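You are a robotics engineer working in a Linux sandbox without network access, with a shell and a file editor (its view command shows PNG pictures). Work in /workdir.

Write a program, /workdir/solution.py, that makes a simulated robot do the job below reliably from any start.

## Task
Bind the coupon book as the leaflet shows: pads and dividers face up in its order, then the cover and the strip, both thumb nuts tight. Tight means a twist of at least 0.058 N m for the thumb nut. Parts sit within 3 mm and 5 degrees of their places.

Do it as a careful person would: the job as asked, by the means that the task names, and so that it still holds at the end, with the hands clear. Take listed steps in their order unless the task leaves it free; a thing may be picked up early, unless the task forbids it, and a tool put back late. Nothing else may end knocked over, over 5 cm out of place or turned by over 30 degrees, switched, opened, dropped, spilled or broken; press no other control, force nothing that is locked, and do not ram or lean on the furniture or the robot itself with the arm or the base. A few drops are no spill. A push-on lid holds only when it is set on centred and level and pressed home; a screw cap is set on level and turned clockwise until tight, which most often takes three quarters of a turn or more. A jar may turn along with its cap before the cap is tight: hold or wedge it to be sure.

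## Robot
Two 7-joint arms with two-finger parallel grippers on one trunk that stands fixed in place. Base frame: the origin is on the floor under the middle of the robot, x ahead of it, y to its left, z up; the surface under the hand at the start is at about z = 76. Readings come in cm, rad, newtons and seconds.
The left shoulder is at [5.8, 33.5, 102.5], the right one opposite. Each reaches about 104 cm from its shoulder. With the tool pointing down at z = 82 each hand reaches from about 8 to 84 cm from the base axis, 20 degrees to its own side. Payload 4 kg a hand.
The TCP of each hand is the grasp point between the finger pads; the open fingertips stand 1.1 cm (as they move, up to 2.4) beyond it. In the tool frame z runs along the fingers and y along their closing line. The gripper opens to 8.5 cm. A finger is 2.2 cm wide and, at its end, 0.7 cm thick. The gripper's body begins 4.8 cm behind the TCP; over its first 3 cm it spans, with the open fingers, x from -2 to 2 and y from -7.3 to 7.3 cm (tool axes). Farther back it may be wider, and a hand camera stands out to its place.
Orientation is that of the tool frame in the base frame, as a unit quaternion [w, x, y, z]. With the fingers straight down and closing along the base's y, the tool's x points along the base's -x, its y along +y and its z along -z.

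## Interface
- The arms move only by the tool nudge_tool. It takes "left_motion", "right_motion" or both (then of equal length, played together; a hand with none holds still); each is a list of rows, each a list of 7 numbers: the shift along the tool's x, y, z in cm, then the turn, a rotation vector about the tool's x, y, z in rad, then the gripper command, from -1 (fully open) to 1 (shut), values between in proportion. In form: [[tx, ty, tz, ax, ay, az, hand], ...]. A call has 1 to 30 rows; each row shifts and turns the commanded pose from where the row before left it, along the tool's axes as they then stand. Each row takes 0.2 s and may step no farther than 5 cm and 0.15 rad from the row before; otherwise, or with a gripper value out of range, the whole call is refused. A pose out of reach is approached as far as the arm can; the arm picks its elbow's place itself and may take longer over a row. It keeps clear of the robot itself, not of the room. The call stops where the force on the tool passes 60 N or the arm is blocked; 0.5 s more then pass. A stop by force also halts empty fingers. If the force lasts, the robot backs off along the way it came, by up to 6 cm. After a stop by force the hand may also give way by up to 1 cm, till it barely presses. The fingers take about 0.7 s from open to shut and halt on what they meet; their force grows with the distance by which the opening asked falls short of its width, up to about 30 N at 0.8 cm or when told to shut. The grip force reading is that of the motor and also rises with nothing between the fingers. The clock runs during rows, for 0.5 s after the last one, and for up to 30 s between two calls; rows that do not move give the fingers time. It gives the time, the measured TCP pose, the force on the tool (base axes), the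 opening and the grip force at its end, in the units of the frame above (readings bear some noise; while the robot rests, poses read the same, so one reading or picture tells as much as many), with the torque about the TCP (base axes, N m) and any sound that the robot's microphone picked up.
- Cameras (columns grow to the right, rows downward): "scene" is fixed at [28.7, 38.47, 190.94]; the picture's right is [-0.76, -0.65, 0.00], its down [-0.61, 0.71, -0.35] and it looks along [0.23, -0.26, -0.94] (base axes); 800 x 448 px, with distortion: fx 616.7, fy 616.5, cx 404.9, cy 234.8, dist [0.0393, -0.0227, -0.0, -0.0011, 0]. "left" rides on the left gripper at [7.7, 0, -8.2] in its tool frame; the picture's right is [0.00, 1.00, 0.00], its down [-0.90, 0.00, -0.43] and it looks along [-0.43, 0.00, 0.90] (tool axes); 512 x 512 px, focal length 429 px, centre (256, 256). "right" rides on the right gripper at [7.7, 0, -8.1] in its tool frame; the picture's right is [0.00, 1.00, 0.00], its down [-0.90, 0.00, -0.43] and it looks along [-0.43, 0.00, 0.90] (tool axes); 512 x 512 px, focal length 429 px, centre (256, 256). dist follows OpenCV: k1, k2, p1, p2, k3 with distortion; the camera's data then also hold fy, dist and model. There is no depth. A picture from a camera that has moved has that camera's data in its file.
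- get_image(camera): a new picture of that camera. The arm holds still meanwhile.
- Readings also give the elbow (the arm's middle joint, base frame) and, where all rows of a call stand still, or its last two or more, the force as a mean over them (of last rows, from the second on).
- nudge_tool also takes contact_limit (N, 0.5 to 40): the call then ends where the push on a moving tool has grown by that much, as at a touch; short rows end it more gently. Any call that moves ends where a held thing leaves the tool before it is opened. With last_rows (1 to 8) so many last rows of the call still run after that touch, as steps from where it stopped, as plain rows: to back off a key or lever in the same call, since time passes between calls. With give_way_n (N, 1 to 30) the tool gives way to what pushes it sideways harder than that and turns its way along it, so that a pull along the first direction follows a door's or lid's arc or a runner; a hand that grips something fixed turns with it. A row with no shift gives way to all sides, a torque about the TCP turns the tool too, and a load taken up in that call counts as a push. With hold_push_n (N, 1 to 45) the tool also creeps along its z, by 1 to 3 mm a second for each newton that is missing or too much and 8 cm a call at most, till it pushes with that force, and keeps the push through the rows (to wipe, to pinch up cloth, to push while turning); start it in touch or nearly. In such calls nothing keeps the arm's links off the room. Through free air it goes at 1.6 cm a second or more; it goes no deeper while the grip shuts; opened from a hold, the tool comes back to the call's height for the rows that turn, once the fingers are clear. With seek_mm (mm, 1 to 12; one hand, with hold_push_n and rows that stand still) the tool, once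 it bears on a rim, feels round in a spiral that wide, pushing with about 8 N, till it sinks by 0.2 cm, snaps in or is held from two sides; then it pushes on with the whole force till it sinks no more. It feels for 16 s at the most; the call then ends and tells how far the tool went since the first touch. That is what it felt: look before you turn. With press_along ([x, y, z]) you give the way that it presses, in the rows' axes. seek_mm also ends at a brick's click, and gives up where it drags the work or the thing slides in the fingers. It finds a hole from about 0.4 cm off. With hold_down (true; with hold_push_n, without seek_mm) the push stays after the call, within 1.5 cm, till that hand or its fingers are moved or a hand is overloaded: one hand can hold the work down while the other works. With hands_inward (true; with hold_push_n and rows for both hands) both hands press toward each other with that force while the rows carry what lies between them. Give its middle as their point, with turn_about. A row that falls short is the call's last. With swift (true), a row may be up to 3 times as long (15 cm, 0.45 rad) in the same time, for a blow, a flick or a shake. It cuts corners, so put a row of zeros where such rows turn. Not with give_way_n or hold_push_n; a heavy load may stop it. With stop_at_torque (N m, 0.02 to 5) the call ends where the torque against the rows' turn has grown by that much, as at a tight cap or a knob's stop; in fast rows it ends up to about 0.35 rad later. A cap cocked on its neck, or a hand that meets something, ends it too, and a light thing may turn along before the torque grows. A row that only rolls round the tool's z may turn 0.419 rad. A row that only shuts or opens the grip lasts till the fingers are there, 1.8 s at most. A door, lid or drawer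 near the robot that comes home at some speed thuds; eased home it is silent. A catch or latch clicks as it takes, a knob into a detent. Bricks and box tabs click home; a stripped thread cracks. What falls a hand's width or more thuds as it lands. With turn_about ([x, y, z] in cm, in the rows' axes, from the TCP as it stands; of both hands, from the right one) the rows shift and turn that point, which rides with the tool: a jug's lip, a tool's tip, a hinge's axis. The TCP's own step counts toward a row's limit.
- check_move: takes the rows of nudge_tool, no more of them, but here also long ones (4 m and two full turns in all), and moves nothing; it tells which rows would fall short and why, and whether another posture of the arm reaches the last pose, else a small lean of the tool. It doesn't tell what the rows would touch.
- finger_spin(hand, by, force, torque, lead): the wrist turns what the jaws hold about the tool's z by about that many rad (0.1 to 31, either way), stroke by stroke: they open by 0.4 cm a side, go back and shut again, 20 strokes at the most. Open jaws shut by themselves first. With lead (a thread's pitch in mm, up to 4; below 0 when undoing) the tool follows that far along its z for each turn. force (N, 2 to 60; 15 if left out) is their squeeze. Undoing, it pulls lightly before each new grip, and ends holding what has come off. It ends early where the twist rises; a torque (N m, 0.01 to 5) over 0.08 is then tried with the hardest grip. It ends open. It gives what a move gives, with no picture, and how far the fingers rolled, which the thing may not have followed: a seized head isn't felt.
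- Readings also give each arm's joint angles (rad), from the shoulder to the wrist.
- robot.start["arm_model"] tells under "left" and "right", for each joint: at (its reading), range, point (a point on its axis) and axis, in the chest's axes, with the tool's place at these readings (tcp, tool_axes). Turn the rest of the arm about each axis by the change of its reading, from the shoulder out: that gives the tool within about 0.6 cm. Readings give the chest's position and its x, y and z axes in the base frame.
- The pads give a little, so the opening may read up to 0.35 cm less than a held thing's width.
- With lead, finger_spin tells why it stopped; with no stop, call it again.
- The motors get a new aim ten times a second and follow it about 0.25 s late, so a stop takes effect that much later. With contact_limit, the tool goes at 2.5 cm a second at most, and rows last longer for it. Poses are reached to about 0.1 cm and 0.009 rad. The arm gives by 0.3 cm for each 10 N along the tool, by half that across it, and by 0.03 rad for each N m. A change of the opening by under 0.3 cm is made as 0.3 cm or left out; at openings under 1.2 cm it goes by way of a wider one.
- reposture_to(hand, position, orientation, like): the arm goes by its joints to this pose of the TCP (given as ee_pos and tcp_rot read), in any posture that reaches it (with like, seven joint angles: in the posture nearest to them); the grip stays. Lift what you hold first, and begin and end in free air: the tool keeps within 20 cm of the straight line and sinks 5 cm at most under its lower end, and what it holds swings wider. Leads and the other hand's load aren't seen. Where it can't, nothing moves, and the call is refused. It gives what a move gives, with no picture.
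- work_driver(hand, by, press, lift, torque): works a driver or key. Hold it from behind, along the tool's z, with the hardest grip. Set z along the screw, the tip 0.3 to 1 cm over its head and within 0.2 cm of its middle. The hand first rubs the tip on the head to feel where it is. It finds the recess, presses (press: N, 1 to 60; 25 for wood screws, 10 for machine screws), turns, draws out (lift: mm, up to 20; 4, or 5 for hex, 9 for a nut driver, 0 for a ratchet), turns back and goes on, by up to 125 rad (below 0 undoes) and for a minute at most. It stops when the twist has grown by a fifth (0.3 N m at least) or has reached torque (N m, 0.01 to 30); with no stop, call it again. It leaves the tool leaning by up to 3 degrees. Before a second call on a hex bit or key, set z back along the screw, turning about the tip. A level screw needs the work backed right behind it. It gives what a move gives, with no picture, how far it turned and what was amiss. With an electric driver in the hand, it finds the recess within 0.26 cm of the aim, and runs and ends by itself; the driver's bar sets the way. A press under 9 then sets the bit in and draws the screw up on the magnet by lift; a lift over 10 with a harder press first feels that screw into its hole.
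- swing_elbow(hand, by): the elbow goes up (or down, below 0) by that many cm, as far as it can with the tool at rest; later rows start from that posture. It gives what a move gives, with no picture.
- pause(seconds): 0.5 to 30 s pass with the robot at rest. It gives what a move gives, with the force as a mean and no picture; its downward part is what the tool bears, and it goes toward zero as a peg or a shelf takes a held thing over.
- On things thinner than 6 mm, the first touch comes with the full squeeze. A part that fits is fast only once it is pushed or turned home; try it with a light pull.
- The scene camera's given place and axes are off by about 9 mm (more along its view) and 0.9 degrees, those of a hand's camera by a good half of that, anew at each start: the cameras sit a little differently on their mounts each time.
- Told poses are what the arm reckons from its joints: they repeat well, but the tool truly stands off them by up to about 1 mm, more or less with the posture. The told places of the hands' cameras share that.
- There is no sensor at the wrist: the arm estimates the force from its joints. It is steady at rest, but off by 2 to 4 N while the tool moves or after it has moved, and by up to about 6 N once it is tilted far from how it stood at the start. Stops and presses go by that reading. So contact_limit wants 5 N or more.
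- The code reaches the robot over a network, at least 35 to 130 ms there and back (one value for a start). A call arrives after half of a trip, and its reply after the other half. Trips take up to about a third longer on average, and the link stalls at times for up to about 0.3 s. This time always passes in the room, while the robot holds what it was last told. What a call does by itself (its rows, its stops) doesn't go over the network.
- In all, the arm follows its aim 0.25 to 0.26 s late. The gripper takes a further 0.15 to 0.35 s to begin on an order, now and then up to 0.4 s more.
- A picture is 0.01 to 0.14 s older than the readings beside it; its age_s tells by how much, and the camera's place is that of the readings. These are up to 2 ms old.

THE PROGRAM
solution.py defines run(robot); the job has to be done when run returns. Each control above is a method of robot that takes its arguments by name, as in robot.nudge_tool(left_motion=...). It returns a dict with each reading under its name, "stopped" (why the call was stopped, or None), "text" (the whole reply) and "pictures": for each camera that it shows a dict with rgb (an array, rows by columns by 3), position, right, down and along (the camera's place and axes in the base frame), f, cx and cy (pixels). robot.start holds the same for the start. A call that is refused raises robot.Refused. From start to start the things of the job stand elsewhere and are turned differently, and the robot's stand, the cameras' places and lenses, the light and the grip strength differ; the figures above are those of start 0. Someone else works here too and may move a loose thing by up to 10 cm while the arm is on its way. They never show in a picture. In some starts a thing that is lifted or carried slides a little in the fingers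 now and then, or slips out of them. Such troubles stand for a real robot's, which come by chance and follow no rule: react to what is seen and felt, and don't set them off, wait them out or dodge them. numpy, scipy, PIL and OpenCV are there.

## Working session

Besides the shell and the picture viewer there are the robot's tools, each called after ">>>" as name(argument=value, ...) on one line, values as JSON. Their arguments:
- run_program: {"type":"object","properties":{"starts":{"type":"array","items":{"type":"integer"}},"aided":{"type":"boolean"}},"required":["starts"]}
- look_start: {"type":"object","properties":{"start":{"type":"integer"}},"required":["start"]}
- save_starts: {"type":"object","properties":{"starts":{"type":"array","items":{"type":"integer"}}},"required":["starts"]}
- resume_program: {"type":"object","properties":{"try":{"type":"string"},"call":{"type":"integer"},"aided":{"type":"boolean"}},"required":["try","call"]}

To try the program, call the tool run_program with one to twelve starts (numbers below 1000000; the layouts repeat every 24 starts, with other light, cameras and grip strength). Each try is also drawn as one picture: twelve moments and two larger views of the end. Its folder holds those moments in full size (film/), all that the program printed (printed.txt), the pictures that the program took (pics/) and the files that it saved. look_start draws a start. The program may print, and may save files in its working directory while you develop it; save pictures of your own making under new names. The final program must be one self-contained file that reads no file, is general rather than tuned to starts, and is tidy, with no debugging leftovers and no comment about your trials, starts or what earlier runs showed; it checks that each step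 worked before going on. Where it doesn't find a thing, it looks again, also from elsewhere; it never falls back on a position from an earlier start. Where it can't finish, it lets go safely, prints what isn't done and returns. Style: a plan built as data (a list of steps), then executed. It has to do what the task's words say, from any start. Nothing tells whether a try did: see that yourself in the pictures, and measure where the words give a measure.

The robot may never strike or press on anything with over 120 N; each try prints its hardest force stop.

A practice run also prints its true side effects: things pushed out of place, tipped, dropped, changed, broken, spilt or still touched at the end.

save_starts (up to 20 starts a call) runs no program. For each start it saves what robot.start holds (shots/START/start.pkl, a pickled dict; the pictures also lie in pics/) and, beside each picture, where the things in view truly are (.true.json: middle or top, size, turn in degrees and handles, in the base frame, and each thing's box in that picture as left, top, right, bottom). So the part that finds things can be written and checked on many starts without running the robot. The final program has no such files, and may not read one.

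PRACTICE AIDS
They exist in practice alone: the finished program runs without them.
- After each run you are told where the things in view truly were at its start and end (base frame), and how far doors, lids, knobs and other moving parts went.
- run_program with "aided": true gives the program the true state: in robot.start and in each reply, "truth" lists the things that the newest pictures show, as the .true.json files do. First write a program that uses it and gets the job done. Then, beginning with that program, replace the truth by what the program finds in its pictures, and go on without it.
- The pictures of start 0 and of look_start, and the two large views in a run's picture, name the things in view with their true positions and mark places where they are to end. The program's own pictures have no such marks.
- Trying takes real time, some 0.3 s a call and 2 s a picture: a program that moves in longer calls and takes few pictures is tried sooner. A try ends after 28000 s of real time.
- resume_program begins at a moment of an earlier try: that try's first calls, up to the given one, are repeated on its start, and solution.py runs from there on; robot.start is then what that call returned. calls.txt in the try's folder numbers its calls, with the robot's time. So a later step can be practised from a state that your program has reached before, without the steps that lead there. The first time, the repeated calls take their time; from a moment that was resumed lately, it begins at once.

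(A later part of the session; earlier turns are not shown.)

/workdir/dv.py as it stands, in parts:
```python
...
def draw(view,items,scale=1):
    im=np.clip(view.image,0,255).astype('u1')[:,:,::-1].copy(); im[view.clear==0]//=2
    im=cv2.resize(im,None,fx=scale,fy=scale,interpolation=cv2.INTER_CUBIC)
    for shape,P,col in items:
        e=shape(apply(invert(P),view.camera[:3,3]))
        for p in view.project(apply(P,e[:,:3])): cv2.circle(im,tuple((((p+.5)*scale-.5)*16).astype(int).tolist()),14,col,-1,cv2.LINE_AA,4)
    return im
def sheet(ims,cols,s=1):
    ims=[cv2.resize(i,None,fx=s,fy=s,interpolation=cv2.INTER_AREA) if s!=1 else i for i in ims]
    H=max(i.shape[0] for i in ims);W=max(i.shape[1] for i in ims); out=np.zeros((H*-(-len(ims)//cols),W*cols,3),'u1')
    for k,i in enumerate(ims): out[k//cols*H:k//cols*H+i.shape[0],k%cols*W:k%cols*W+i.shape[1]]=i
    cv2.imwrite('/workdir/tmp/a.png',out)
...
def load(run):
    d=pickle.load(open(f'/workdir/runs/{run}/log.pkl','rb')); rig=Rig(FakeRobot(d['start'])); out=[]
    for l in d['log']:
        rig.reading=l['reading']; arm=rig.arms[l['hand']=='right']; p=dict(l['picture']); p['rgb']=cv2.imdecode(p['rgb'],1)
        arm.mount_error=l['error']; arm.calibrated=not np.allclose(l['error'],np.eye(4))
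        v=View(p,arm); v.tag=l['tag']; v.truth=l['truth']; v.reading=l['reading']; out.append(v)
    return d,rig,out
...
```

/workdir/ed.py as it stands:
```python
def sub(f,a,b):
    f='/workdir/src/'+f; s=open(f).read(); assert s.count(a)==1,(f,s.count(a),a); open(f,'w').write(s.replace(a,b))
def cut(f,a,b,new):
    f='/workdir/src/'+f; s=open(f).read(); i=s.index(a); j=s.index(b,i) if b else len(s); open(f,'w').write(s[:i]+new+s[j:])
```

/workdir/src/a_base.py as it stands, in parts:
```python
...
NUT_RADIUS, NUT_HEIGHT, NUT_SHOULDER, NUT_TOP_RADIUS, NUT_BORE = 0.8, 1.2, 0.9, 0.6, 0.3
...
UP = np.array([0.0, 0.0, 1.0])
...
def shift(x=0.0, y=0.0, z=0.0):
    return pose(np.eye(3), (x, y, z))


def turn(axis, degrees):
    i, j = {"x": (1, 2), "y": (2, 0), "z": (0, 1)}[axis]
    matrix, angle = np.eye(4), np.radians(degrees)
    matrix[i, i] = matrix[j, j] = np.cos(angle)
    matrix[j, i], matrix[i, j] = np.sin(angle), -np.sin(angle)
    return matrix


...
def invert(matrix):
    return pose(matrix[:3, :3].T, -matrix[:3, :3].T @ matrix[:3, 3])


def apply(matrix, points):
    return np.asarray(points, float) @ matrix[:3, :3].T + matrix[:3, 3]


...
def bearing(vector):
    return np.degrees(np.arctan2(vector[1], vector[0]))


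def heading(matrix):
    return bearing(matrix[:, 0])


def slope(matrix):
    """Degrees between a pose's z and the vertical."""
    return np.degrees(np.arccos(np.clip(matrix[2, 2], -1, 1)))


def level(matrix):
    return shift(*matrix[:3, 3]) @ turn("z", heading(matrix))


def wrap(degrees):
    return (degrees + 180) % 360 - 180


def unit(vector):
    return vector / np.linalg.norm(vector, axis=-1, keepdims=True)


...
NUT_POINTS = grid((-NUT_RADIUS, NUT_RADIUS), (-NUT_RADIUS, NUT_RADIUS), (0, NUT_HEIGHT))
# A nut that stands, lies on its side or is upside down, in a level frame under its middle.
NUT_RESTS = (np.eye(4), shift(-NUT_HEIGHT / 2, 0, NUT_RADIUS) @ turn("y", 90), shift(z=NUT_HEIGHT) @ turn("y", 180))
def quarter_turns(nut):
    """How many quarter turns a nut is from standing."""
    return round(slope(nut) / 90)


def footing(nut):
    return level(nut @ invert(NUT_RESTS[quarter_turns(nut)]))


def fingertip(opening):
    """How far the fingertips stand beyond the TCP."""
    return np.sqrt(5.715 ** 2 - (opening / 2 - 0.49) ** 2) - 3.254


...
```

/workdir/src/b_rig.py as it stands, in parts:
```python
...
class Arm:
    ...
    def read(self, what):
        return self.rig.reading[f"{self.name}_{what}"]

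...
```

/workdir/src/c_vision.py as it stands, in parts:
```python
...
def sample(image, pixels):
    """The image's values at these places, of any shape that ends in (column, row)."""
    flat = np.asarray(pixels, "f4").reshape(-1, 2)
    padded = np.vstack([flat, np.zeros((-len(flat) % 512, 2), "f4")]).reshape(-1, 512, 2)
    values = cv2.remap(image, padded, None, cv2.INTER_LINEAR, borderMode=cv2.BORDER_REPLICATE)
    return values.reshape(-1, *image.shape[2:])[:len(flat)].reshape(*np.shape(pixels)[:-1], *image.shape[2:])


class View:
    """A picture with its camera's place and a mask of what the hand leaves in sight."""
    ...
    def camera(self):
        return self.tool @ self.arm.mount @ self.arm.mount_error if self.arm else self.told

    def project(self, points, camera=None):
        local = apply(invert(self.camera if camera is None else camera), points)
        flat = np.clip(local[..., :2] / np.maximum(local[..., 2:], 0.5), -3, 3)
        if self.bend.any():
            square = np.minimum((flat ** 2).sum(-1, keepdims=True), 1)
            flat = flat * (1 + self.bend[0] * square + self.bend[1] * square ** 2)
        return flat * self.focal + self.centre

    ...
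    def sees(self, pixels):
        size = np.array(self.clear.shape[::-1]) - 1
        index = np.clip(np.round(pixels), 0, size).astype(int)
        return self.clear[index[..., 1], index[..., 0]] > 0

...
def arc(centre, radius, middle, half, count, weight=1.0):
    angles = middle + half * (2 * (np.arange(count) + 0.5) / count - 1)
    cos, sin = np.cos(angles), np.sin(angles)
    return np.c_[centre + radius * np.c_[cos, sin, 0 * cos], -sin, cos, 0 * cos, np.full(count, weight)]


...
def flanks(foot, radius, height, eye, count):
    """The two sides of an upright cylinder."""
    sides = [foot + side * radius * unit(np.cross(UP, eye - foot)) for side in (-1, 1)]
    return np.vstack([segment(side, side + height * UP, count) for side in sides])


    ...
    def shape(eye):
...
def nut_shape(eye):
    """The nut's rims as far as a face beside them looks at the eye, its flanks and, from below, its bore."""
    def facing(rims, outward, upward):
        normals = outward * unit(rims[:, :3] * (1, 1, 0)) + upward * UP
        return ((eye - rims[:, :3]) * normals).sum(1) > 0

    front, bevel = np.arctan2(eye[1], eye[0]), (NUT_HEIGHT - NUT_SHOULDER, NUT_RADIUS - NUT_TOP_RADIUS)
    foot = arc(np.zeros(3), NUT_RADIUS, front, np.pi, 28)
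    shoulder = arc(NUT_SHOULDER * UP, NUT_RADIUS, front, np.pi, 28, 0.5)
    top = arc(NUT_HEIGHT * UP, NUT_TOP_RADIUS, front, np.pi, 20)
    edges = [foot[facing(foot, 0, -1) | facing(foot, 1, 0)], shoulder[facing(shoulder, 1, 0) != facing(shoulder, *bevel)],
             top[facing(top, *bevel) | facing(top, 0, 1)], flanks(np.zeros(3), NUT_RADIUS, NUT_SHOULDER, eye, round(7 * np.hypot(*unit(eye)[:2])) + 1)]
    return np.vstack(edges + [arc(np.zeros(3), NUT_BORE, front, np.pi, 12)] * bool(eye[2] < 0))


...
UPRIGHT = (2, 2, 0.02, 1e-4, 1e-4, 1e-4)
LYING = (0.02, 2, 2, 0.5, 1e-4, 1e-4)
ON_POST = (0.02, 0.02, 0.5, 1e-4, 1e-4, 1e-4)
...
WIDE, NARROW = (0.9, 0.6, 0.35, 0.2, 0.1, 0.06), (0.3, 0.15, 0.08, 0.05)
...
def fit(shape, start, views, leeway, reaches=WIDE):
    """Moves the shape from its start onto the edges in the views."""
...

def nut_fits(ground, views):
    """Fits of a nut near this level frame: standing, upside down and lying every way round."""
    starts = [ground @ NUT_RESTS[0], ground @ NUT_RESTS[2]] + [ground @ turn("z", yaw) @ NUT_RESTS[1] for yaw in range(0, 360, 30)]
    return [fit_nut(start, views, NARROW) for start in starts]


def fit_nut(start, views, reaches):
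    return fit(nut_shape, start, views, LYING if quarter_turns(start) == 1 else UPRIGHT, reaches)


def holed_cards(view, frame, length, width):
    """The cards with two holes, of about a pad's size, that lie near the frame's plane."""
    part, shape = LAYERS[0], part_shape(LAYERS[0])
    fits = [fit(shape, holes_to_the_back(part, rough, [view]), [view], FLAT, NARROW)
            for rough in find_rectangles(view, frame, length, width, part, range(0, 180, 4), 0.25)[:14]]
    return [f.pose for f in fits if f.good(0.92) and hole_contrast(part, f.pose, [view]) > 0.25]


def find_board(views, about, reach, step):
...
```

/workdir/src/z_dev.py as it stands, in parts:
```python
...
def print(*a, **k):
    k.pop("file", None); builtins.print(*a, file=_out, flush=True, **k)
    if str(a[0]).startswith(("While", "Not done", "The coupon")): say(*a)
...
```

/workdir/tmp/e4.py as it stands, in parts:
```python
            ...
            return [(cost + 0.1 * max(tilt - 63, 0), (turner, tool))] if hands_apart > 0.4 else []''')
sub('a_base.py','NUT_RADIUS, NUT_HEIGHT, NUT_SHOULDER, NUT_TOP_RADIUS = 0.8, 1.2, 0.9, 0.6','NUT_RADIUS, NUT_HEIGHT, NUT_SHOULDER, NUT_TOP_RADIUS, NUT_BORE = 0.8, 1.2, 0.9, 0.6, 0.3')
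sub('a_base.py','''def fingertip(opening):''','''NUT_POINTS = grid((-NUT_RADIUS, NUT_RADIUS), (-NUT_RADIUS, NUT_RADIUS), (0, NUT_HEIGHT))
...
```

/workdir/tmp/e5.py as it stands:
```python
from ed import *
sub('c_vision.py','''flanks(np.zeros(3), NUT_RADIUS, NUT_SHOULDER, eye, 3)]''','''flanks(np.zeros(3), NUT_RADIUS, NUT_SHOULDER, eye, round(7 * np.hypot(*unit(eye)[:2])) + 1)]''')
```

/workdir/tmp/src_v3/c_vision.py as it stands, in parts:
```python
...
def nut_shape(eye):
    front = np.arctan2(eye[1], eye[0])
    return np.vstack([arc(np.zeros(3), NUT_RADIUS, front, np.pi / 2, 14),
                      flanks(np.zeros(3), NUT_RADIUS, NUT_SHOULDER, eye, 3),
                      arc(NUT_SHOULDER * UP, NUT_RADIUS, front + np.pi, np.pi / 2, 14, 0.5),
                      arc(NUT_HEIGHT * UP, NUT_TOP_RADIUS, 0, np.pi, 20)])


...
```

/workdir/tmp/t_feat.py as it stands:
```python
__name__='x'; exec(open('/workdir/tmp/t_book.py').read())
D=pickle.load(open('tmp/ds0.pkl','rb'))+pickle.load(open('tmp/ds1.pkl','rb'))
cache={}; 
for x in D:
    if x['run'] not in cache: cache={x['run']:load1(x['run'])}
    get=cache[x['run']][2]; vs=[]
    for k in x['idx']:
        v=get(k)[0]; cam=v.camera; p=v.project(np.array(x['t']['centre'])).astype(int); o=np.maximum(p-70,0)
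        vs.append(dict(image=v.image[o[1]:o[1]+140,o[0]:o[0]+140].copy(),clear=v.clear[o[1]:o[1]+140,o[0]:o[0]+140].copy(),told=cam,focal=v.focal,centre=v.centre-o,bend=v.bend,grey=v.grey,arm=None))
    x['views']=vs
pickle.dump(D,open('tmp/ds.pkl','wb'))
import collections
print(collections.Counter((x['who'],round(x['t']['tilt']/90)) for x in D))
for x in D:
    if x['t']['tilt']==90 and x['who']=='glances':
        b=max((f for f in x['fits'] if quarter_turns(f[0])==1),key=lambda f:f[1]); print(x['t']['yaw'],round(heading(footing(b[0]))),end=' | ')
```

```bash
cd /workdir; cat > tmp/t_f2.py <<'E'
__name__='x'; exec(open('/workdir/dv.py').read())
D=pickle.load(open('tmp/ds.pkl','rb'))
for x in D:
    vs=[]
    for a in x['views']:
        v=View.__new__(View); v.__dict__.update(a); vs.append(v)
    x['views']=vs; x['q']=round(x['t']['tilt']/90)
def ring(radius,z,count):
    return arc(z*UP,radius,0,np.pi,count)[:,:3]
def feats(P,views):
    out=[]
    for v in views:
        eye=apply(invert(P),v.camera[:3,3]); e=unit(eye)
        def lum(pts):
            px=v.project(apply(P,pts)); return np.log(sample(v.image,px)[...,:2].mean(-1)+10), v.sees(px)
        def brass(pts):
            c=np.log(sample(v.image,v.project(apply(P,pts)))/v.grey+12); return c[...,:2].mean(-1)-c[...,2]
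        kn=np.stack([ring(NUT_RADIUS,z,40) for z in np.linspace(0.17,0.78,6)],1); L,s=lum(kn); w=np.maximum(unit(kn[:,0]*(1,1,0))@e-0.15,0)*s.all(1)
        dev=np.abs(L-L.mean(1,keepdims=True)).mean(1); area=0.9*2*np.pi*0.8/40
        k=(dev@w*area, w.sum()*area)
        if e[2]>0: pts=np.vstack([ring(r,NUT_HEIGHT,n) for r,n in((0.1,3),(0.28,9),(0.47,15))]); A=np.pi*0.6**2
        else: pts=np.vstack([ring(r,0,n) for r,n in((0.45,14),(0.6,18))]); A=np.pi*(0.7**2-0.3**2)
        L,s=lum(pts); w=max(abs(e[2])-0.15,0)*A*s.mean(); f=(np.abs(L-L.mean()).mean()*w,w)
        B,_=lum(np.vstack([ring(r,0 if e[2]<0 else NUT_HEIGHT,n) for r,n in((0.08,3),(0.2,9))])); bore=np.abs(B-L.mean()).mean()
        # silhouette
        hull=np.vstack([ring(0.8,0.05,24),ring(0.8,0.9,24),ring(0.6,1.2,24)]); px=v.project(apply(P,hull)); m=np.zeros((140*4,140*4),'u1'); 
        cv2.fillConvexPoly(m,cv2.convexHull(np.round((px+.5)*4-.5).astype('i4')),1); m=cv2.resize(m.astype('f4'),(140,140),interpolation=cv2.INTER_AREA)[:v.image.shape[0],:v.image.shape[1]]
        c=np.log(v.image/v.grey+12); br=c[...,:2].mean(-1)-c[...,2]; inside=np.median(br[m>0.9]) if (m>0.9).any() else 0
        near=(cv2.dilate(m,np.ones((11,11)))>0.1)&(v.clear>0); outside=np.median(br[near&(m<0.05)]) if (near&(m<0.05)).any() else 0
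        bm=br>(inside+outside)/2; iou=(np.minimum(bm,m)*near).sum()/max((np.maximum(bm,m)*near).sum(),1)
        out.append((*k,*f,bore,e[2],iou))
    return np.array(out)
if __name__=='x' and 'NOFEAT' not in globals():
    for x in D: x['f']=[feats(P,x['views']) for P,s in x['fits']]
    pickle.dump([x['f'] for x in D],open('tmp/feat.pkl','wb'))
E
time python tmp/t_f2.py; cat > tmp/t_f3.py <<'E'
NOFEAT=1; exec(open('/workdir/tmp/t_f2.py').read())
for x,f in zip(D,pickle.load(open('tmp/feat.pkl','rb'))): x['f']=f
def right(x,P):
    q=quarter_turns(P)
    if q!=x['q']: return False
    return q!=1 or abs(wrap(2*(heading(footing(P))-x['t']['yaw']-90)))/2<20
def score(s,F,a,b,c,d):
    rough=(F[:,0].sum()+F[:,2].sum())/max(F[:,1].sum()+F[:,3].sum(),1e-6)
    w=np.maximum(np.abs(F[:,5])-0.15,0)
    bore=(w*(np.minimum(F[:,4],0.2)-0.08)*-np.sign(F[:,5])).mean()
    return a*s-b*rough+c*bore+d*F[:,6].mean()
res=[]
for a,b,c,d in product((0,0.3,1),(0,2,5,10,20),(0,1,3),(0,1,3,6)):
    ok=[right(x,max(zip(x['fits'],x['f']),key=lambda p:score(p[0][1],p[1],a,b,c,d))[0][0]) for x in D]
    import collections; C=collections.Counter((x['who'][0],x['q']) for x,o in zip(D,ok) if not o)
    res.append((sum(C.values()),(a,b,c,d),dict(C)))
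print([r for r in res if r[1]==(1,0,0,0)]); 
for r in sorted(res,key=lambda r:r[0])[:14]: print(r)
print('no right fit',sum(not any(right(x,P) for P,s in x['fits']) for x in D))
E
time python tmp/t_f3.py
```

```text
[(106, (1, 0, 0, 0), {('p', 0): 4, ('p', 2): 6, ('p', 1): 49, ('g', 1): 42, ('g', 2): 2, ('g', 0): 3})]
(87, (0.3, 10, 3, 1), {('p', 0): 10, ('p', 2): 7, ('g', 1): 31, ('p', 1): 36, ('g', 2): 2, ('g', 0): 1})
(92, (0, 5, 3, 0), {('p', 0): 13, ('p', 2): 7, ('g', 1): 31, ('p', 1): 38, ('g', 2): 2, ('g', 0): 1})
(92, (0.3, 5, 3, 0), {('p', 0): 10, ('p', 2): 7, ('g', 1): 32, ('p', 1): 40, ('g', 2): 2, ('g', 0): 1})
(92, (1, 20, 3, 1), {('p', 0): 12, ('p', 2): 7, ('g', 1): 32, ('p', 1): 38, ('g', 2): 2, ('g', 0): 1})
(92, (1, 20, 3, 3), {('p', 0): 10, ('p', 2): 7, ('g', 1): 34, ('p', 1): 38, ('g', 2): 2, ('g', 0): 1})
(93, (0, 2, 1, 0), {('p', 0): 16, ('p', 2): 7, ('g', 1): 30, ('p', 1): 37, ('g', 2): 2, ('g', 0): 1})
(93, (0, 10, 3, 1), {('p', 0): 14, ('p', 2): 7, ('g', 1): 31, ('p', 1): 38, ('g', 2): 2, ('g', 0): 1})
(93, (0.3, 10, 3, 0), {('p', 0): 13, ('p', 2): 7, ('g', 1): 32, ('p', 1): 38, ('g', 2): 2, ('g', 0): 1})
(93, (1, 10, 3, 0), {('p', 0): 9, ('p', 2): 7, ('g', 1): 34, ('p', 1): 40, ('g', 2): 2, ('g', 0): 1})
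(94, (0, 5, 1, 1), {('p', 0): 12, ('p', 2): 7, ('g', 1): 34, ('p', 1): 38, ('g', 2): 2, ('g', 0): 1})
(94, (0.3, 5, 1, 0), {('p', 0): 13, ('p', 2): 7, ('g', 1): 33, ('p', 1): 38, ('g', 2): 2, ('g', 0): 1})
(94, (0.3, 10, 1, 1), {('p', 0): 13, ('p', 2): 7, ('g', 1): 33, ('p', 1): 38, ('g', 2): 2, ('g', 0): 1})
(94, (0.3, 20, 1, 3), {('p', 0): 12, ('p', 2): 7, ('g', 1): 34, ('p', 1): 38, ('g', 2): 2, ('g', 0): 1})
(94, (0.3, 20, 3, 3), {('p', 0): 12, ('p', 2): 7, ('g', 1): 33, ('p', 1): 39, ('g', 2): 2, ('g', 0): 1})
no right fit 1
real	0m10.864s
user	0m10.945s
sys	0m0.120s

real	0m17.065s
user	0m17.158s
sys	0m0.108s
```

```bash
cd /workdir; cat > tmp/t_f4.py <<'E'
exec(open('/workdir/tmp/t_f3.py').read().split('res=[]')[0])
def crop(v,P,col=(0,255,0)):
    im=draw(v,[(nut_shape,P,col)] if P is not None else [],3); return im
ims=[]
bad=[]
for x in D:
    b=max(zip(x['fits'],x['f']),key=lambda p:score(p[0][1],p[1],0.3,10,3,1))[0][0]
    if quarter_turns(b)!=x['q']: bad.append((x,b))
import collections; print(len(bad),collections.Counter((x['who'][0],x['q'],quarter_turns(b)) for x,b in bad))
seen=set()
for x,b in bad:
    key=(tuple(x['t']['centre']),x['who'])
    if key in seen: continue
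    seen.add(key); v=x['views'][-1]
    c=v.project(np.array(x['t']['centre']))*3+1; r=int(1.4*429*3/np.linalg.norm(v.camera[:3,3]-x['t']['centre']))
    im=crop(v,b); im=cv2.resize(cv2.getRectSubPix(im,(2*r,2*r),tuple(c.tolist())),(150,150)); cv2.putText(im,f"{x['who'][0]}{x['q']}>{quarter_turns(b)} {x['run'][9:]}:{x['idx'][-1]}",(2,12),0,0.45,(255,255,255),1); ims.append(im)
sheet(ims[:45],9)
E
python tmp/t_f4.py
```

```text
23 Counter({('p', 0, 1): 10, ('p', 2, 1): 7, ('g', 2, 1): 2, ('p', 1, 2): 2, ('g', 0, 1): 1, ('p', 1, 0): 1})
```

View /workdir/tmp/a.png

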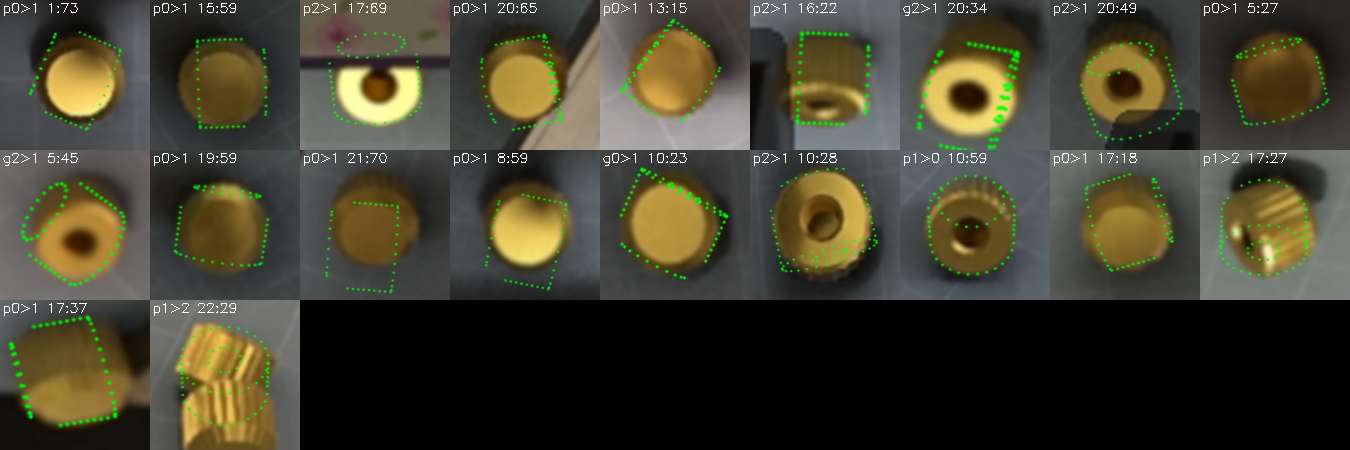

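```bash
cd /workdir; python - <<'E'
from ed import *
sub('tmp/t_f2.py',"out.append((*k,*f,bore,e[2],iou))","""kn=np.stack([ring(NUT_RADIUS,z,72) for z in np.linspace(0.17,0.78,8)],1); L,s=lum(kn); w=np.maximum(unit(kn[:,0]*(1,1,0))@e-0.4,0)*s.all(1)
        d2=L-(np.roll(L,2,0)+np.roll(L,-2,0))/2; along=np.abs(d2.mean(1)); tot=np.abs(d2-d2.mean(1,keepdims=True)).mean(1)
        out.append((*k,*f,bore,e[2],iou,along@w,tot@w,w.sum()))""")
E
python tmp/t_f2.py; cat > tmp/t_f3.py <<'E'
NOFEAT=1; exec(open('/workdir/tmp/t_f2.py').read())
import collections
def vec(P,s,F):
    rough=(F[:,0].sum()+F[:,2].sum())/max(F[:,1].sum()+F[:,3].sum(),1e-6)
    w=np.maximum(np.abs(F[:,5])-0.15,0)
    bore=(w*(np.minimum(F[:,4],0.2)-0.08)*-np.sign(F[:,5])).mean()
    stripe=(F[:,7].sum()-2*F[:,8].sum())/(F[:,7].sum()+2*F[:,8].sum()+0.02*F[:,9].sum()+0.02)
    return s,-rough,bore,F[:,6].mean(),stripe*(quarter_turns(P)==1),-1.0*(quarter_turns(P)==1)
for x,f in zip(D,pickle.load(open('tmp/feat.pkl','rb'))):
    x['V']=np.array([vec(P,s,F) for (P,s),F in zip(x['fits'],f)]); x['Q']=np.array([quarter_turns(P) for P,s in x['fits']])
    x['ax']=np.array([abs(wrap(2*(heading(footing(P))-x['t']['yaw']-90)))/2 for P,s in x['fits']])
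res=[]
for W in product((0,0.3,1),(0,2,5,10),(0,1,3),(0,1,3),(0,0.3,1),(0,0.1,0.2,0.4)):
    best=[np.argmax(x['V']@W) for x in D]
    C=collections.Counter((x['who'][0],x['q']) for x,b in zip(D,best) if x['Q'][b]!=x['q']); A=sum(x['q']==1==x['Q'][b] and x['ax'][b]>20 for x,b in zip(D,best))
    res.append((sum(C.values()),A,W,dict(C)))
for r in sorted(res,key=lambda r:r[0]+0.3*r[1])[:14]: print(r)
W=sorted(res,key=lambda r:r[0]+0.3*r[1])[0][2]
ims=[];seen=set()
for x in D:
    b=np.argmax(x['V']@W); key=(tuple(x['t']['centre']),x['who'])
    if (x['Q'][b]==x['q'] and (x['q']!=1 or x['ax'][b]<20)) or key in seen: continue
    seen.add(key); v=x['views'][-1]
    c=v.project(np.array(x['t']['centre']))*3+1; r=int(1.4*429*3/np.linalg.norm(v.camera[:3,3]-x['t']['centre']))
    im=draw(v,[(nut_shape,x['fits'][b][0],(0,255,0))],3); im=cv2.resize(cv2.getRectSubPix(im,(2*r,2*r),tuple(c.tolist())),(150,150)); cv2.putText(im,f"{x['who'][0]}{x['q']}>{x['Q'][b]} {x['run'][9:]}:{x['idx'][-1]}",(2,12),0,0.45,(255,255,255),1); ims.append(im)
sheet(ims[:45],9)
E
time python tmp/t_f3.py
```

```text
Traceback (most recent call last):
  File "<stdin>", line 2, in <module>
  File "/workdir/ed.py", line 2, in sub
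    f='/workdir/src/'+f; s=open(f).read(); assert s.count(a)==1,(f,s.count(a),a); open(f,'w').write(s.replace(a,b))
                           ~~~~^^^
FileNotFoundError: [Errno 2] No such file or directory: '/workdir/src/tmp/t_f2.py'
Traceback (most recent call last):
  File "/workdir/tmp/t_f3.py", line 10, in <module>
    x['V']=np.array([vec(P,s,F) for (P,s),F in zip(x['fits'],f)]); x['Q']=np.array([quarter_turns(P) for P,s in x['fits']])
                     ~~~^^^^^^^
  File "/workdir/tmp/t_f3.py", line 7, in vec
    stripe=(F[:,7].sum()-2*F[:,8].sum())/(F[:,7].sum()+2*F[:,8].sum()+0.02*F[:,9].sum()+0.02)
            ~^^^^^
IndexError: index 7 is out of bounds for axis 1 with size 7

real	0m0.526s
user	0m0.607s
sys	0m0.112s
```

View /workdir/tmp/a.png

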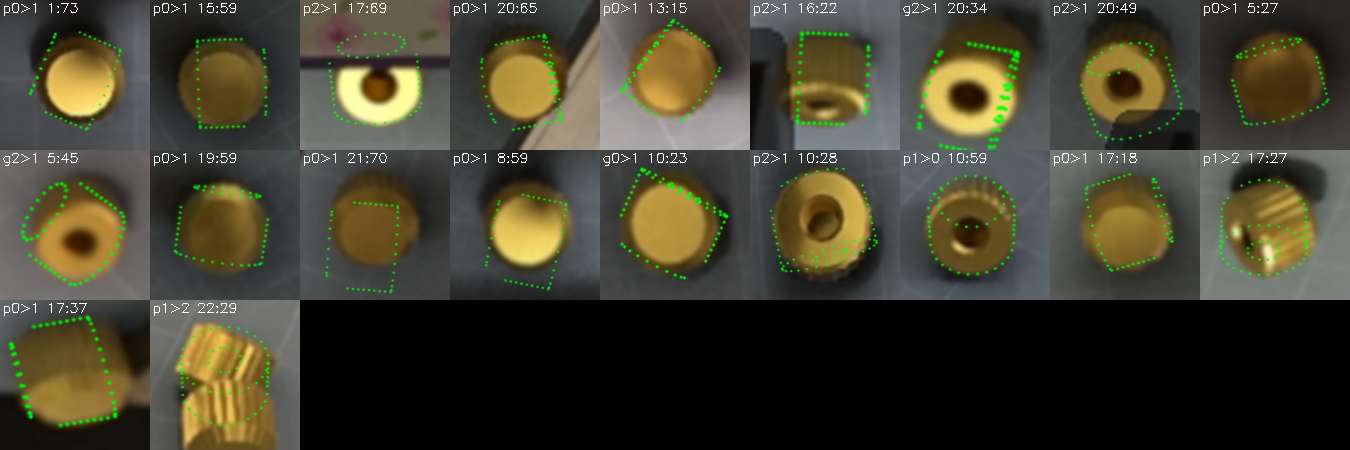

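```bash
cd /workdir; python - <<'E'
from ed import *
sub('../tmp/t_f2.py',"out.append((*k,*f,bore,e[2],iou))","""kn=np.stack([ring(NUT_RADIUS,z,72) for z in np.linspace(0.17,0.78,8)],1); L,s=lum(kn); w=np.maximum(unit(kn[:,0]*(1,1,0))@e-0.4,0)*s.all(1)
        d2=L-(np.roll(L,2,0)+np.roll(L,-2,0))/2; along=np.abs(d2.mean(1)); tot=np.abs(d2-d2.mean(1,keepdims=True)).mean(1)
        out.append((*k,*f,bore,e[2],iou,along@w,tot@w,w.sum()))""")
E
python tmp/t_f2.py; time python tmp/t_f3.py
```

```text
(17, np.int64(83), (0, 5, 0, 3, 0, 0), {('p', 0): 3, ('p', 2): 8, ('g', 1): 2, ('g', 2): 2, ('g', 0): 1, ('p', 1): 1})
(23, np.int64(64), (0.3, 10, 3, 1, 0, 0), {('p', 0): 10, ('p', 2): 7, ('g', 2): 2, ('g', 0): 1, ('p', 1): 3})
(19, np.int64(79), (1, 10, 0, 3, 0, 0.1), {('p', 0): 5, ('p', 2): 7, ('g', 1): 1, ('g', 2): 2, ('g', 0): 1, ('p', 1): 3})
(17, np.int64(87), (0.3, 2, 0, 1, 0, 0), {('p', 0): 2, ('p', 2): 7, ('g', 1): 1, ('g', 2): 2, ('g', 0): 1, ('p', 1): 4})
(22, np.int64(71), (1, 10, 3, 0, 0, 0), {('p', 0): 9, ('p', 2): 7, ('g', 2): 2, ('g', 0): 1, ('p', 1): 2, ('g', 1): 1})
(23, np.int64(68), (0.3, 10, 1, 1, 0, 0.1), {('p', 0): 10, ('p', 2): 7, ('g', 1): 1, ('g', 2): 2, ('g', 0): 1, ('p', 1): 2})
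(18, np.int64(85), (0.3, 5, 0, 3, 0, 0), {('p', 0): 3, ('p', 2): 8, ('g', 1): 1, ('g', 2): 2, ('g', 0): 1, ('p', 1): 3})
(20, np.int64(79), (0, 2, 0, 1, 0, 0), {('p', 0): 7, ('p', 2): 8, ('g', 1): 1, ('g', 2): 2, ('g', 0): 1, ('p', 1): 1})
(20, np.int64(79), (1, 10, 0, 3, 0, 0), {('p', 0): 7, ('p', 2): 7, ('g', 1): 1, ('g', 2): 2, ('g', 0): 1, ('p', 1): 2})
(20, np.int64(79), (1, 10, 1, 3, 0, 0), {('p', 0): 7, ('p', 2): 7, ('g', 1): 1, ('g', 2): 2, ('g', 0): 1, ('p', 1): 2})
(22, np.int64(73), (1, 10, 1, 1, 0, 0), {('p', 0): 9, ('p', 2): 7, ('g', 2): 2, ('g', 0): 1, ('p', 1): 2, ('g', 1): 1})
(22, np.int64(73), (1, 10, 3, 1, 0, 0), {('p', 0): 9, ('p', 2): 7, ('g', 2): 2, ('g', 0): 1, ('p', 1): 2, ('g', 1): 1})
(24, np.int64(67), (0.3, 5, 0, 0, 0, 0.1), {('p', 0): 10, ('p', 2): 7, ('g', 1): 2, ('g', 2): 2, ('g', 0): 1, ('p', 1): 2})
(21, np.int64(77), (1, 10, 1, 3, 0, 0.1), {('p', 0): 4, ('p', 2): 7, ('g', 1): 1, ('g', 2): 2, ('g', 0): 1, ('p', 1): 6})
real	0m2.349s
user	0m2.459s
sys	0m0.108s
```

View /workdir/tmp/a.png

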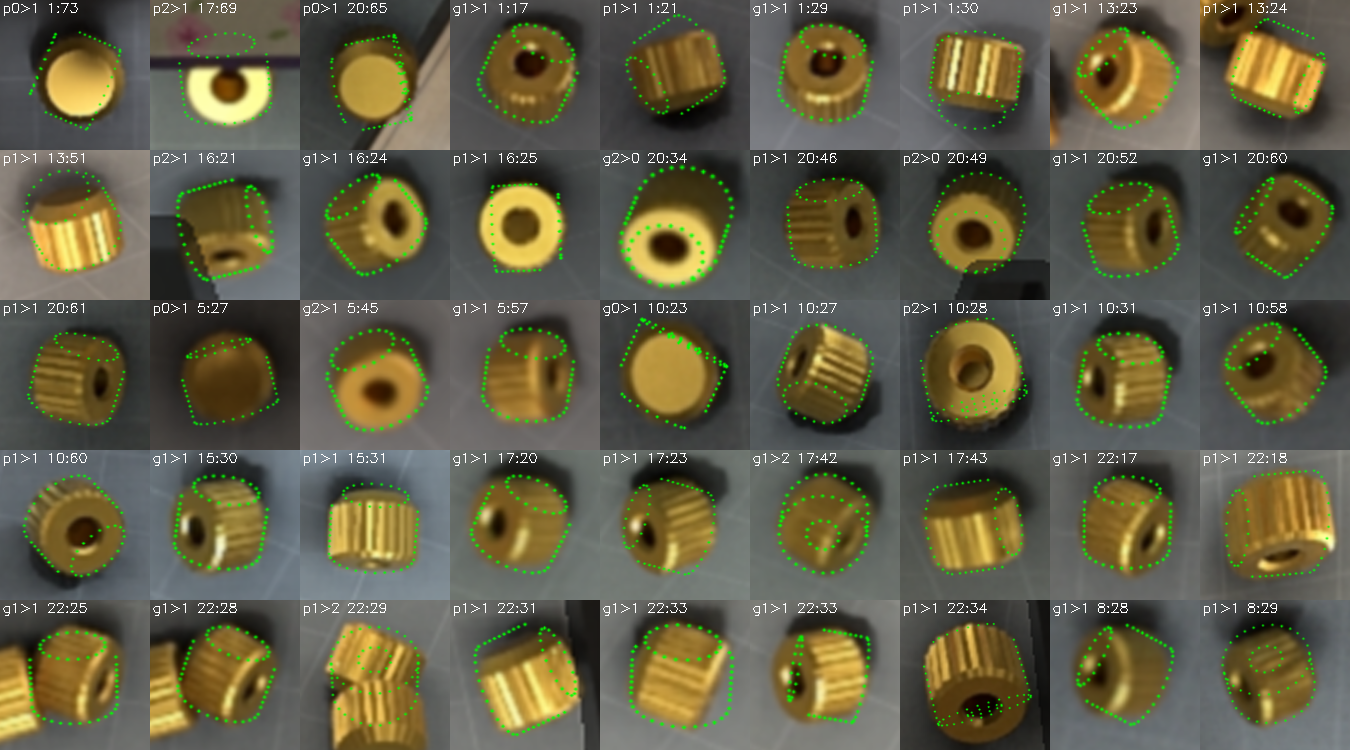

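```bash
cd /workdir; cat > tmp/t_f5.py <<'E'
NOFEAT=1; exec(open('/workdir/tmp/t_f2.py').read())
ims=[];seen=set()
for x in D:
    key=(tuple(x['t']['centre']),x['who'])
    if x['q']!=1 or key in seen: continue
    seen.add(key); v=x['views'][-1]
    c=v.project(np.array(x['t']['centre']))*3+1; r=int(1.4*429*3/np.linalg.norm(v.camera[:3,3]-x['t']['centre']))
    Ps=[shift(*x['t']['centre'][:2],76.6)@turn('z',x['t']['yaw']+a)@NUT_RESTS[1] for a in (90,-90)]
    im=draw(v,[(nut_shape,Ps[0],(0,255,0))],3); im=cv2.resize(cv2.getRectSubPix(im,(2*r,2*r),tuple(c.tolist())),(150,150)); cv2.putText(im,f"{x['who'][0]} {x['run'][9:]}:{x['idx'][-1]} %.2f %.2f"%tuple(fit_nut(P,x['views'],NARROW[1:]).support for P in Ps),(2,12),0,0.4,(255,255,255),1); ims.append(im)
sheet(ims[:36],9)
E
python tmp/t_f5.py
```

```text
(no output)
```

View /workdir/tmp/a.png

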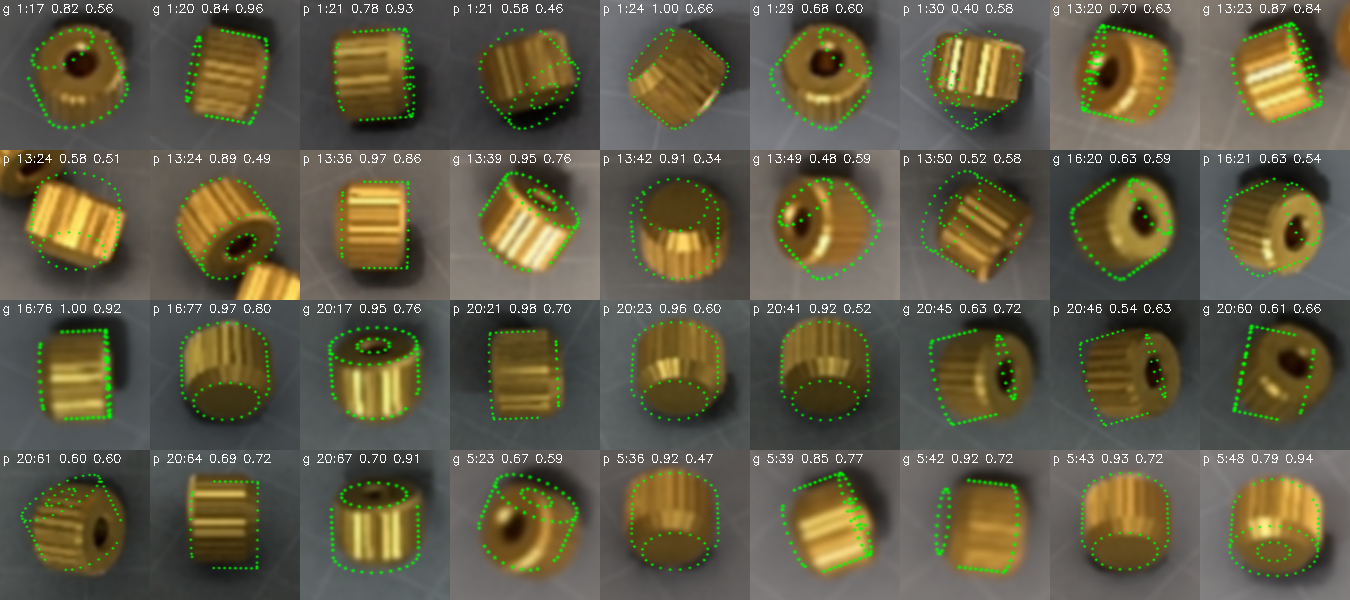

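```bash
cd /workdir; python - <<'E'
import pickle,collections
D=pickle.load(open('tmp/ds.pkl','rb'))
print(collections.Counter((t,z) for t,z,_ in {(x['t']['tilt'],x['t']['centre'][2],tuple(x['t']['centre'])) for x in D}))
import glob
for f in sorted(glob.glob('runs/02[5-8]_start*/log.pkl')):
    d=pickle.load(open(f,'rb')); s=[]
    for l in d['log']:
        for t in l['truth']:
            if 'nut' in t['name'] and (t['tilt']>8 or 77.5<t['centre'][2]<81.5) and l['tag'].endswith(('glances','pick_nut')) and (t['tilt'],t['centre'][2]) not in s: s.append((t['tilt'],t['centre'][2]))
    if s: print(f,s)
E
```

```text
Counter({(0, 77.2): 56, (90, 77.4): 25, (180, 77.2): 12, (124, 77.4): 11, (123, 77.4): 9, (91, 77.4): 1, (121, 77.4): 1, (112, 77.5): 1})
runs/028_start17/log.pkl [(180, 77.2)]
runs/028_start19/log.pkl [(0, 81.4)]
```

```bash
cd /workdir; cp -r src tmp/src_v4; PYTHONPATH=. python - <<'E'
from ed import *
cut('a_base.py','# A nut that stands, lies','def fingertip(opening)','''NUT_BEVEL = (NUT_HEIGHT - NUT_SHOULDER, NUT_RADIUS - NUT_TOP_RADIUS)
# A nut can rest on its foot, its side, its bevel or its top.
ON_FOOT, ON_SIDE, ON_BEVEL, ON_TOP = NUT_TILTS = (0, 90, 90 + round(bearing(NUT_BEVEL)), 180)


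def resting(tilt):
    """A nut that rests with this tilt, in a level frame under its middle."""
    tilted = turn("y", tilt) @ shift(z=-NUT_HEIGHT / 2)
    profile = [(NUT_RADIUS, 0, 0), (NUT_RADIUS, 0, NUT_SHOULDER), (NUT_TOP_RADIUS, 0, NUT_HEIGHT)]
    return shift(z=-apply(tilted, profile)[:, 2].min()) @ tilted


def tilt_of(nut):
    return min(NUT_TILTS, key=lambda tilt: abs(slope(nut) - tilt))


def footing(nut):
    return level(nut @ invert(resting(tilt_of(nut))))


''')
sub('c_vision.py','''    front, bevel = np.arctan2(eye[1], eye[0]), (NUT_HEIGHT - NUT_SHOULDER, NUT_RADIUS - NUT_TOP_RADIUS)
''','''    front = np.arctan2(eye[1], eye[0])
''')
sub('c_vision.py','!= facing(shoulder, *bevel)]','!= facing(shoulder, *NUT_BEVEL)]')
sub('c_vision.py','''top[facing(top, *bevel) | facing(top, 0, 1)], flanks(np.zeros(3), NUT_RADIUS, NUT_SHOULDER, eye, round(7 * np.hypot(*unit(eye)[:2])) + 1)]''',
'''top[facing(top, *NUT_BEVEL) | facing(top, 0, 1)],
             flanks(np.zeros(3), NUT_RADIUS, NUT_SHOULDER, eye, round(7 * np.hypot(*unit(eye)[:2])) + 1)]''')
cut('c_vision.py','def nut_fits(ground, views):','def holed_cards','''def nut_fits(ground, views):
    """Fits of a nut near this level frame, resting in every way."""
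    starts = [(ON_FOOT, 0), (ON_TOP, 0), *product((ON_SIDE, ON_BEVEL), range(0, 360, 30))]
    return [fit_nut(ground @ turn("z", yaw) @ resting(tilt), views, NARROW) for tilt, yaw in starts]


def fit_nut(start, views, reaches):
    rest = resting(tilt_of(start))

    def shape(eye):
        edges = nut_shape(apply(invert(rest), eye))
        return np.c_[apply(rest, edges[:, :3]), edges[:, 3:6] @ rest[:3, :3].T, edges[:, 6]]

    found = fit(shape, footing(start), views, ROLLING if tilt_of(start) % 180 else UPRIGHT, reaches)
    return replace(found, pose=found.pose @ rest)


''')
sub('c_vision.py','LYING = (0.02, 2, 2, 0.5, 1e-4, 1e-4)','ROLLING = (2, 2, 0.02, 1e-4, 1e-4, 0.5)')
E
sed -i 's/quarter_turns(/cls(/g; s#round(x\[.t.\]\[.tilt.\]/90)#int(np.argmin(np.abs(np.array(NUT_TILTS)-x["t"]["tilt"])))#' tmp/t_f2.py tmp/t_f3.py tmp/t_feat.py
echo 'def cls(P): return NUT_TILTS.index(tilt_of(P))' > /tmp/h; cat /tmp/h dv.py > /tmp/dv && cp /tmp/dv dv.py
sed -i '/^for x in D:$/{N;/tilt.\]==90/,+1d}' tmp/t_feat.py
export OMP_NUM_THREADS=1; (python tmp/t_ds.py 0 & python tmp/t_ds.py 1; wait); python tmp/t_feat.py 2>&1 | head -3;  python tmp/t_f2.py
sed -i "s/stripe\*(cls(P)==1),-1.0\*(cls(P)==1)/stripe*(cls(P) in (1,2)),-1.0*(cls(P) in (1,2))/; s/x\['q'\]==1==x\['Q'\]\[b\] and/x['q']==x['Q'][b] and x['q'] in (1,2) and/; s/x\['q'\]!=1 or/x['q'] not in (1,2) or/" tmp/t_f3.py; python tmp/t_f3.py | cut -c1-170
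```

```text
178
194
  File "/workdir/tmp/t_feat.py", line 14
    b=max((f for f in x['fits'] if cls(f[0])==1),key=lambda f:f[1]); print(x['t']['yaw'],round(heading(footing(b[0]))),end=' | ')
IndentationError: unexpected indent
(123, np.int64(0), (0, 2, 3, 1, 1, 0.2), {('p', 0): 2, ('g', 2): 52, ('p', 2): 64, ('p', 1): 3, ('g', 3): 1, ('g', 0): 1})
(123, np.int64(0), (1, 2, 3, 1, 1, 0), {('p', 0): 2, ('g', 2): 52, ('p', 2): 64, ('p', 3): 1, ('g', 3): 2, ('g', 0): 1, ('p', 1): 1})
(123, np.int64(0), (1, 2, 3, 1, 1, 0.1), {('p', 0): 2, ('g', 2): 52, ('p', 2): 64, ('p', 3): 1, ('g', 3): 2, ('g', 0): 1, ('p', 1): 1})
(123, np.int64(0), (1, 2, 3, 1, 1, 0.2), {('p', 0): 2, ('g', 2): 52, ('p', 2): 64, ('p', 3): 1, ('g', 3): 2, ('g', 0): 1, ('p', 1): 1})
(123, np.int64(1), (0.3, 2, 3, 0, 1, 0.2), {('p', 0): 2, ('g', 2): 52, ('p', 2): 64, ('p', 1): 3, ('p', 3): 1, ('g', 0): 1})
(123, np.int64(1), (1, 2, 1, 3, 1, 0.4), {('g', 2): 52, ('p', 2): 64, ('p', 1): 2, ('p', 3): 2, ('g', 3): 2, ('g', 0): 1})
(123, np.int64(1), (1, 2, 3, 0, 0.3, 0.1), {('p', 0): 3, ('g', 2): 52, ('p', 2): 64, ('p', 3): 1, ('g', 3): 1, ('g', 0): 1, ('p', 1): 1})
(123, np.int64(1), (1, 2, 3, 0, 0.3, 0.2), {('p', 0): 3, ('g', 2): 52, ('p', 2): 64, ('p', 3): 1, ('g', 3): 1, ('g', 0): 1, ('p', 1): 1})
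(123, np.int64(1), (1, 2, 3, 0, 1, 0.1), {('p', 0): 3, ('g', 2): 52, ('p', 2): 64, ('p', 3): 1, ('g', 3): 1, ('g', 0): 1, ('p', 1): 1})
(123, np.int64(1), (1, 2, 3, 0, 1, 0.2), {('p', 0): 3, ('g', 2): 52, ('p', 2): 64, ('p', 3): 1, ('g', 3): 1, ('g', 0): 1, ('p', 1): 1})
(123, np.int64(1), (1, 2, 3, 1, 0.3, 0.1), {('p', 0): 2, ('g', 2): 52, ('p', 2): 64, ('p', 3): 1, ('g', 3): 2, ('g', 0): 1, ('p', 1): 1})
(123, np.int64(1), (1, 2, 3, 1, 0.3, 0.2), {('p', 0): 2, ('g', 2): 52, ('p', 2): 64, ('p', 3): 1, ('g', 3): 2, ('g', 0): 1, ('p', 1): 1})
(124, np.int64(0), (0.3, 2, 3, 1, 0.3, 0.2), {('p', 0): 2, ('g', 2): 52, ('p', 2): 64, ('p', 1): 4, ('g', 3): 1, ('g', 0): 1})
(124, np.int64(0), (0.3, 2, 3, 1, 1, 0), {('p', 0): 2, ('p', 3): 2, ('g', 2): 52, ('p', 2): 64, ('g', 3): 2, ('g', 0): 1, ('p', 1): 1})
```

View /workdir/tmp/a.png

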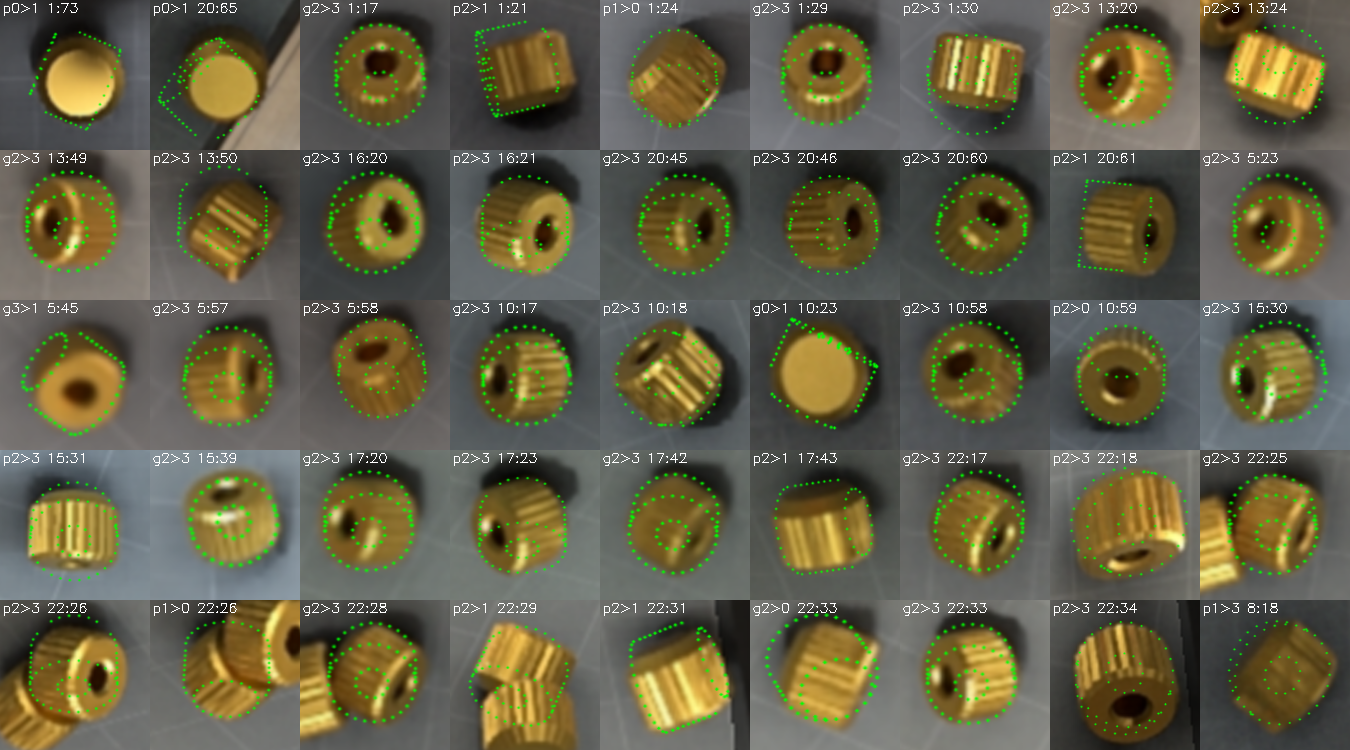

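```bash
cd /workdir; sed -i '14,$d' tmp/t_feat.py; python tmp/t_feat.py | tail -1; python tmp/t_f2.py; python tmp/t_f3.py | cut -c1-170
```

```text
Counter({('pick_nut', 0): 78, ('pick_nut', 2): 64, ('glances', 2): 52, ('pick_nut', 1): 42, ('pick_nut', 3): 36, ('glances', 0): 35, ('glances', 3): 34, ('glances', 1): 31})
(15, np.int64(40), (0.3, 5, 3, 3, 0, 0), {('p', 0): 4, ('p', 3): 7, ('g', 3): 2, ('g', 0): 1, ('p', 1): 1})
(15, np.int64(40), (0.3, 5, 3, 3, 0, 0.1), {('p', 0): 3, ('p', 3): 7, ('g', 3): 2, ('g', 2): 1, ('g', 0): 1, ('p', 1): 1})
(15, np.int64(42), (0.3, 2, 1, 1, 0.3, 0), {('p', 0): 3, ('p', 3): 7, ('p', 2): 1, ('g', 3): 2, ('g', 0): 1, ('p', 1): 1})
(15, np.int64(42), (1, 5, 0, 3, 1, 0), {('p', 0): 3, ('p', 3): 7, ('p', 2): 1, ('g', 3): 2, ('g', 0): 1, ('p', 1): 1})
(16, np.int64(39), (0, 5, 1, 3, 0, 0.1), {('p', 0): 3, ('p', 3): 8, ('p', 2): 1, ('g', 3): 2, ('g', 0): 1, ('p', 1): 1})
(16, np.int64(39), (0.3, 5, 1, 3, 0, 0.1), {('p', 0): 3, ('p', 3): 8, ('p', 2): 1, ('g', 3): 2, ('g', 0): 1, ('p', 1): 1})
(16, np.int64(39), (1, 5, 1, 3, 0, 0), {('p', 0): 3, ('p', 3): 7, ('g', 2): 1, ('p', 2): 1, ('g', 3): 2, ('g', 0): 1, ('p', 1): 1})
(16, np.int64(40), (0, 5, 0, 3, 0.3, 0.1), {('p', 0): 3, ('p', 3): 8, ('p', 2): 1, ('g', 3): 2, ('g', 0): 1, ('p', 1): 1})
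(16, np.int64(40), (0.3, 2, 1, 1, 0, 0), {('p', 0): 3, ('p', 3): 7, ('g', 2): 1, ('p', 2): 1, ('g', 3): 2, ('g', 0): 1, ('p', 1): 1})
(16, np.int64(40), (0.3, 5, 0, 3, 0.3, 0), {('p', 0): 3, ('p', 3): 8, ('p', 2): 1, ('g', 3): 2, ('g', 0): 1, ('p', 1): 1})
(16, np.int64(40), (0.3, 5, 0, 3, 0.3, 0.2), {('p', 0): 3, ('p', 3): 7, ('p', 2): 1, ('g', 3): 2, ('g', 2): 1, ('g', 0): 1, ('p', 1): 1})
(16, np.int64(40), (0.3, 5, 1, 3, 0.3, 0), {('p', 0): 3, ('p', 3): 8, ('p', 2): 1, ('g', 3): 2, ('g', 0): 1, ('p', 1): 1})
(16, np.int64(40), (0.3, 5, 1, 3, 0.3, 0.1), {('p', 0): 3, ('p', 3): 7, ('p', 2): 1, ('g', 3): 2, ('g', 2): 1, ('g', 0): 1, ('p', 1): 1})
(16, np.int64(40), (0.3, 5, 1, 3, 0.3, 0.2), {('p', 0): 3, ('p', 3): 7, ('p', 2): 1, ('g', 3): 2, ('g', 2): 1, ('g', 0): 1, ('p', 1): 1})
```

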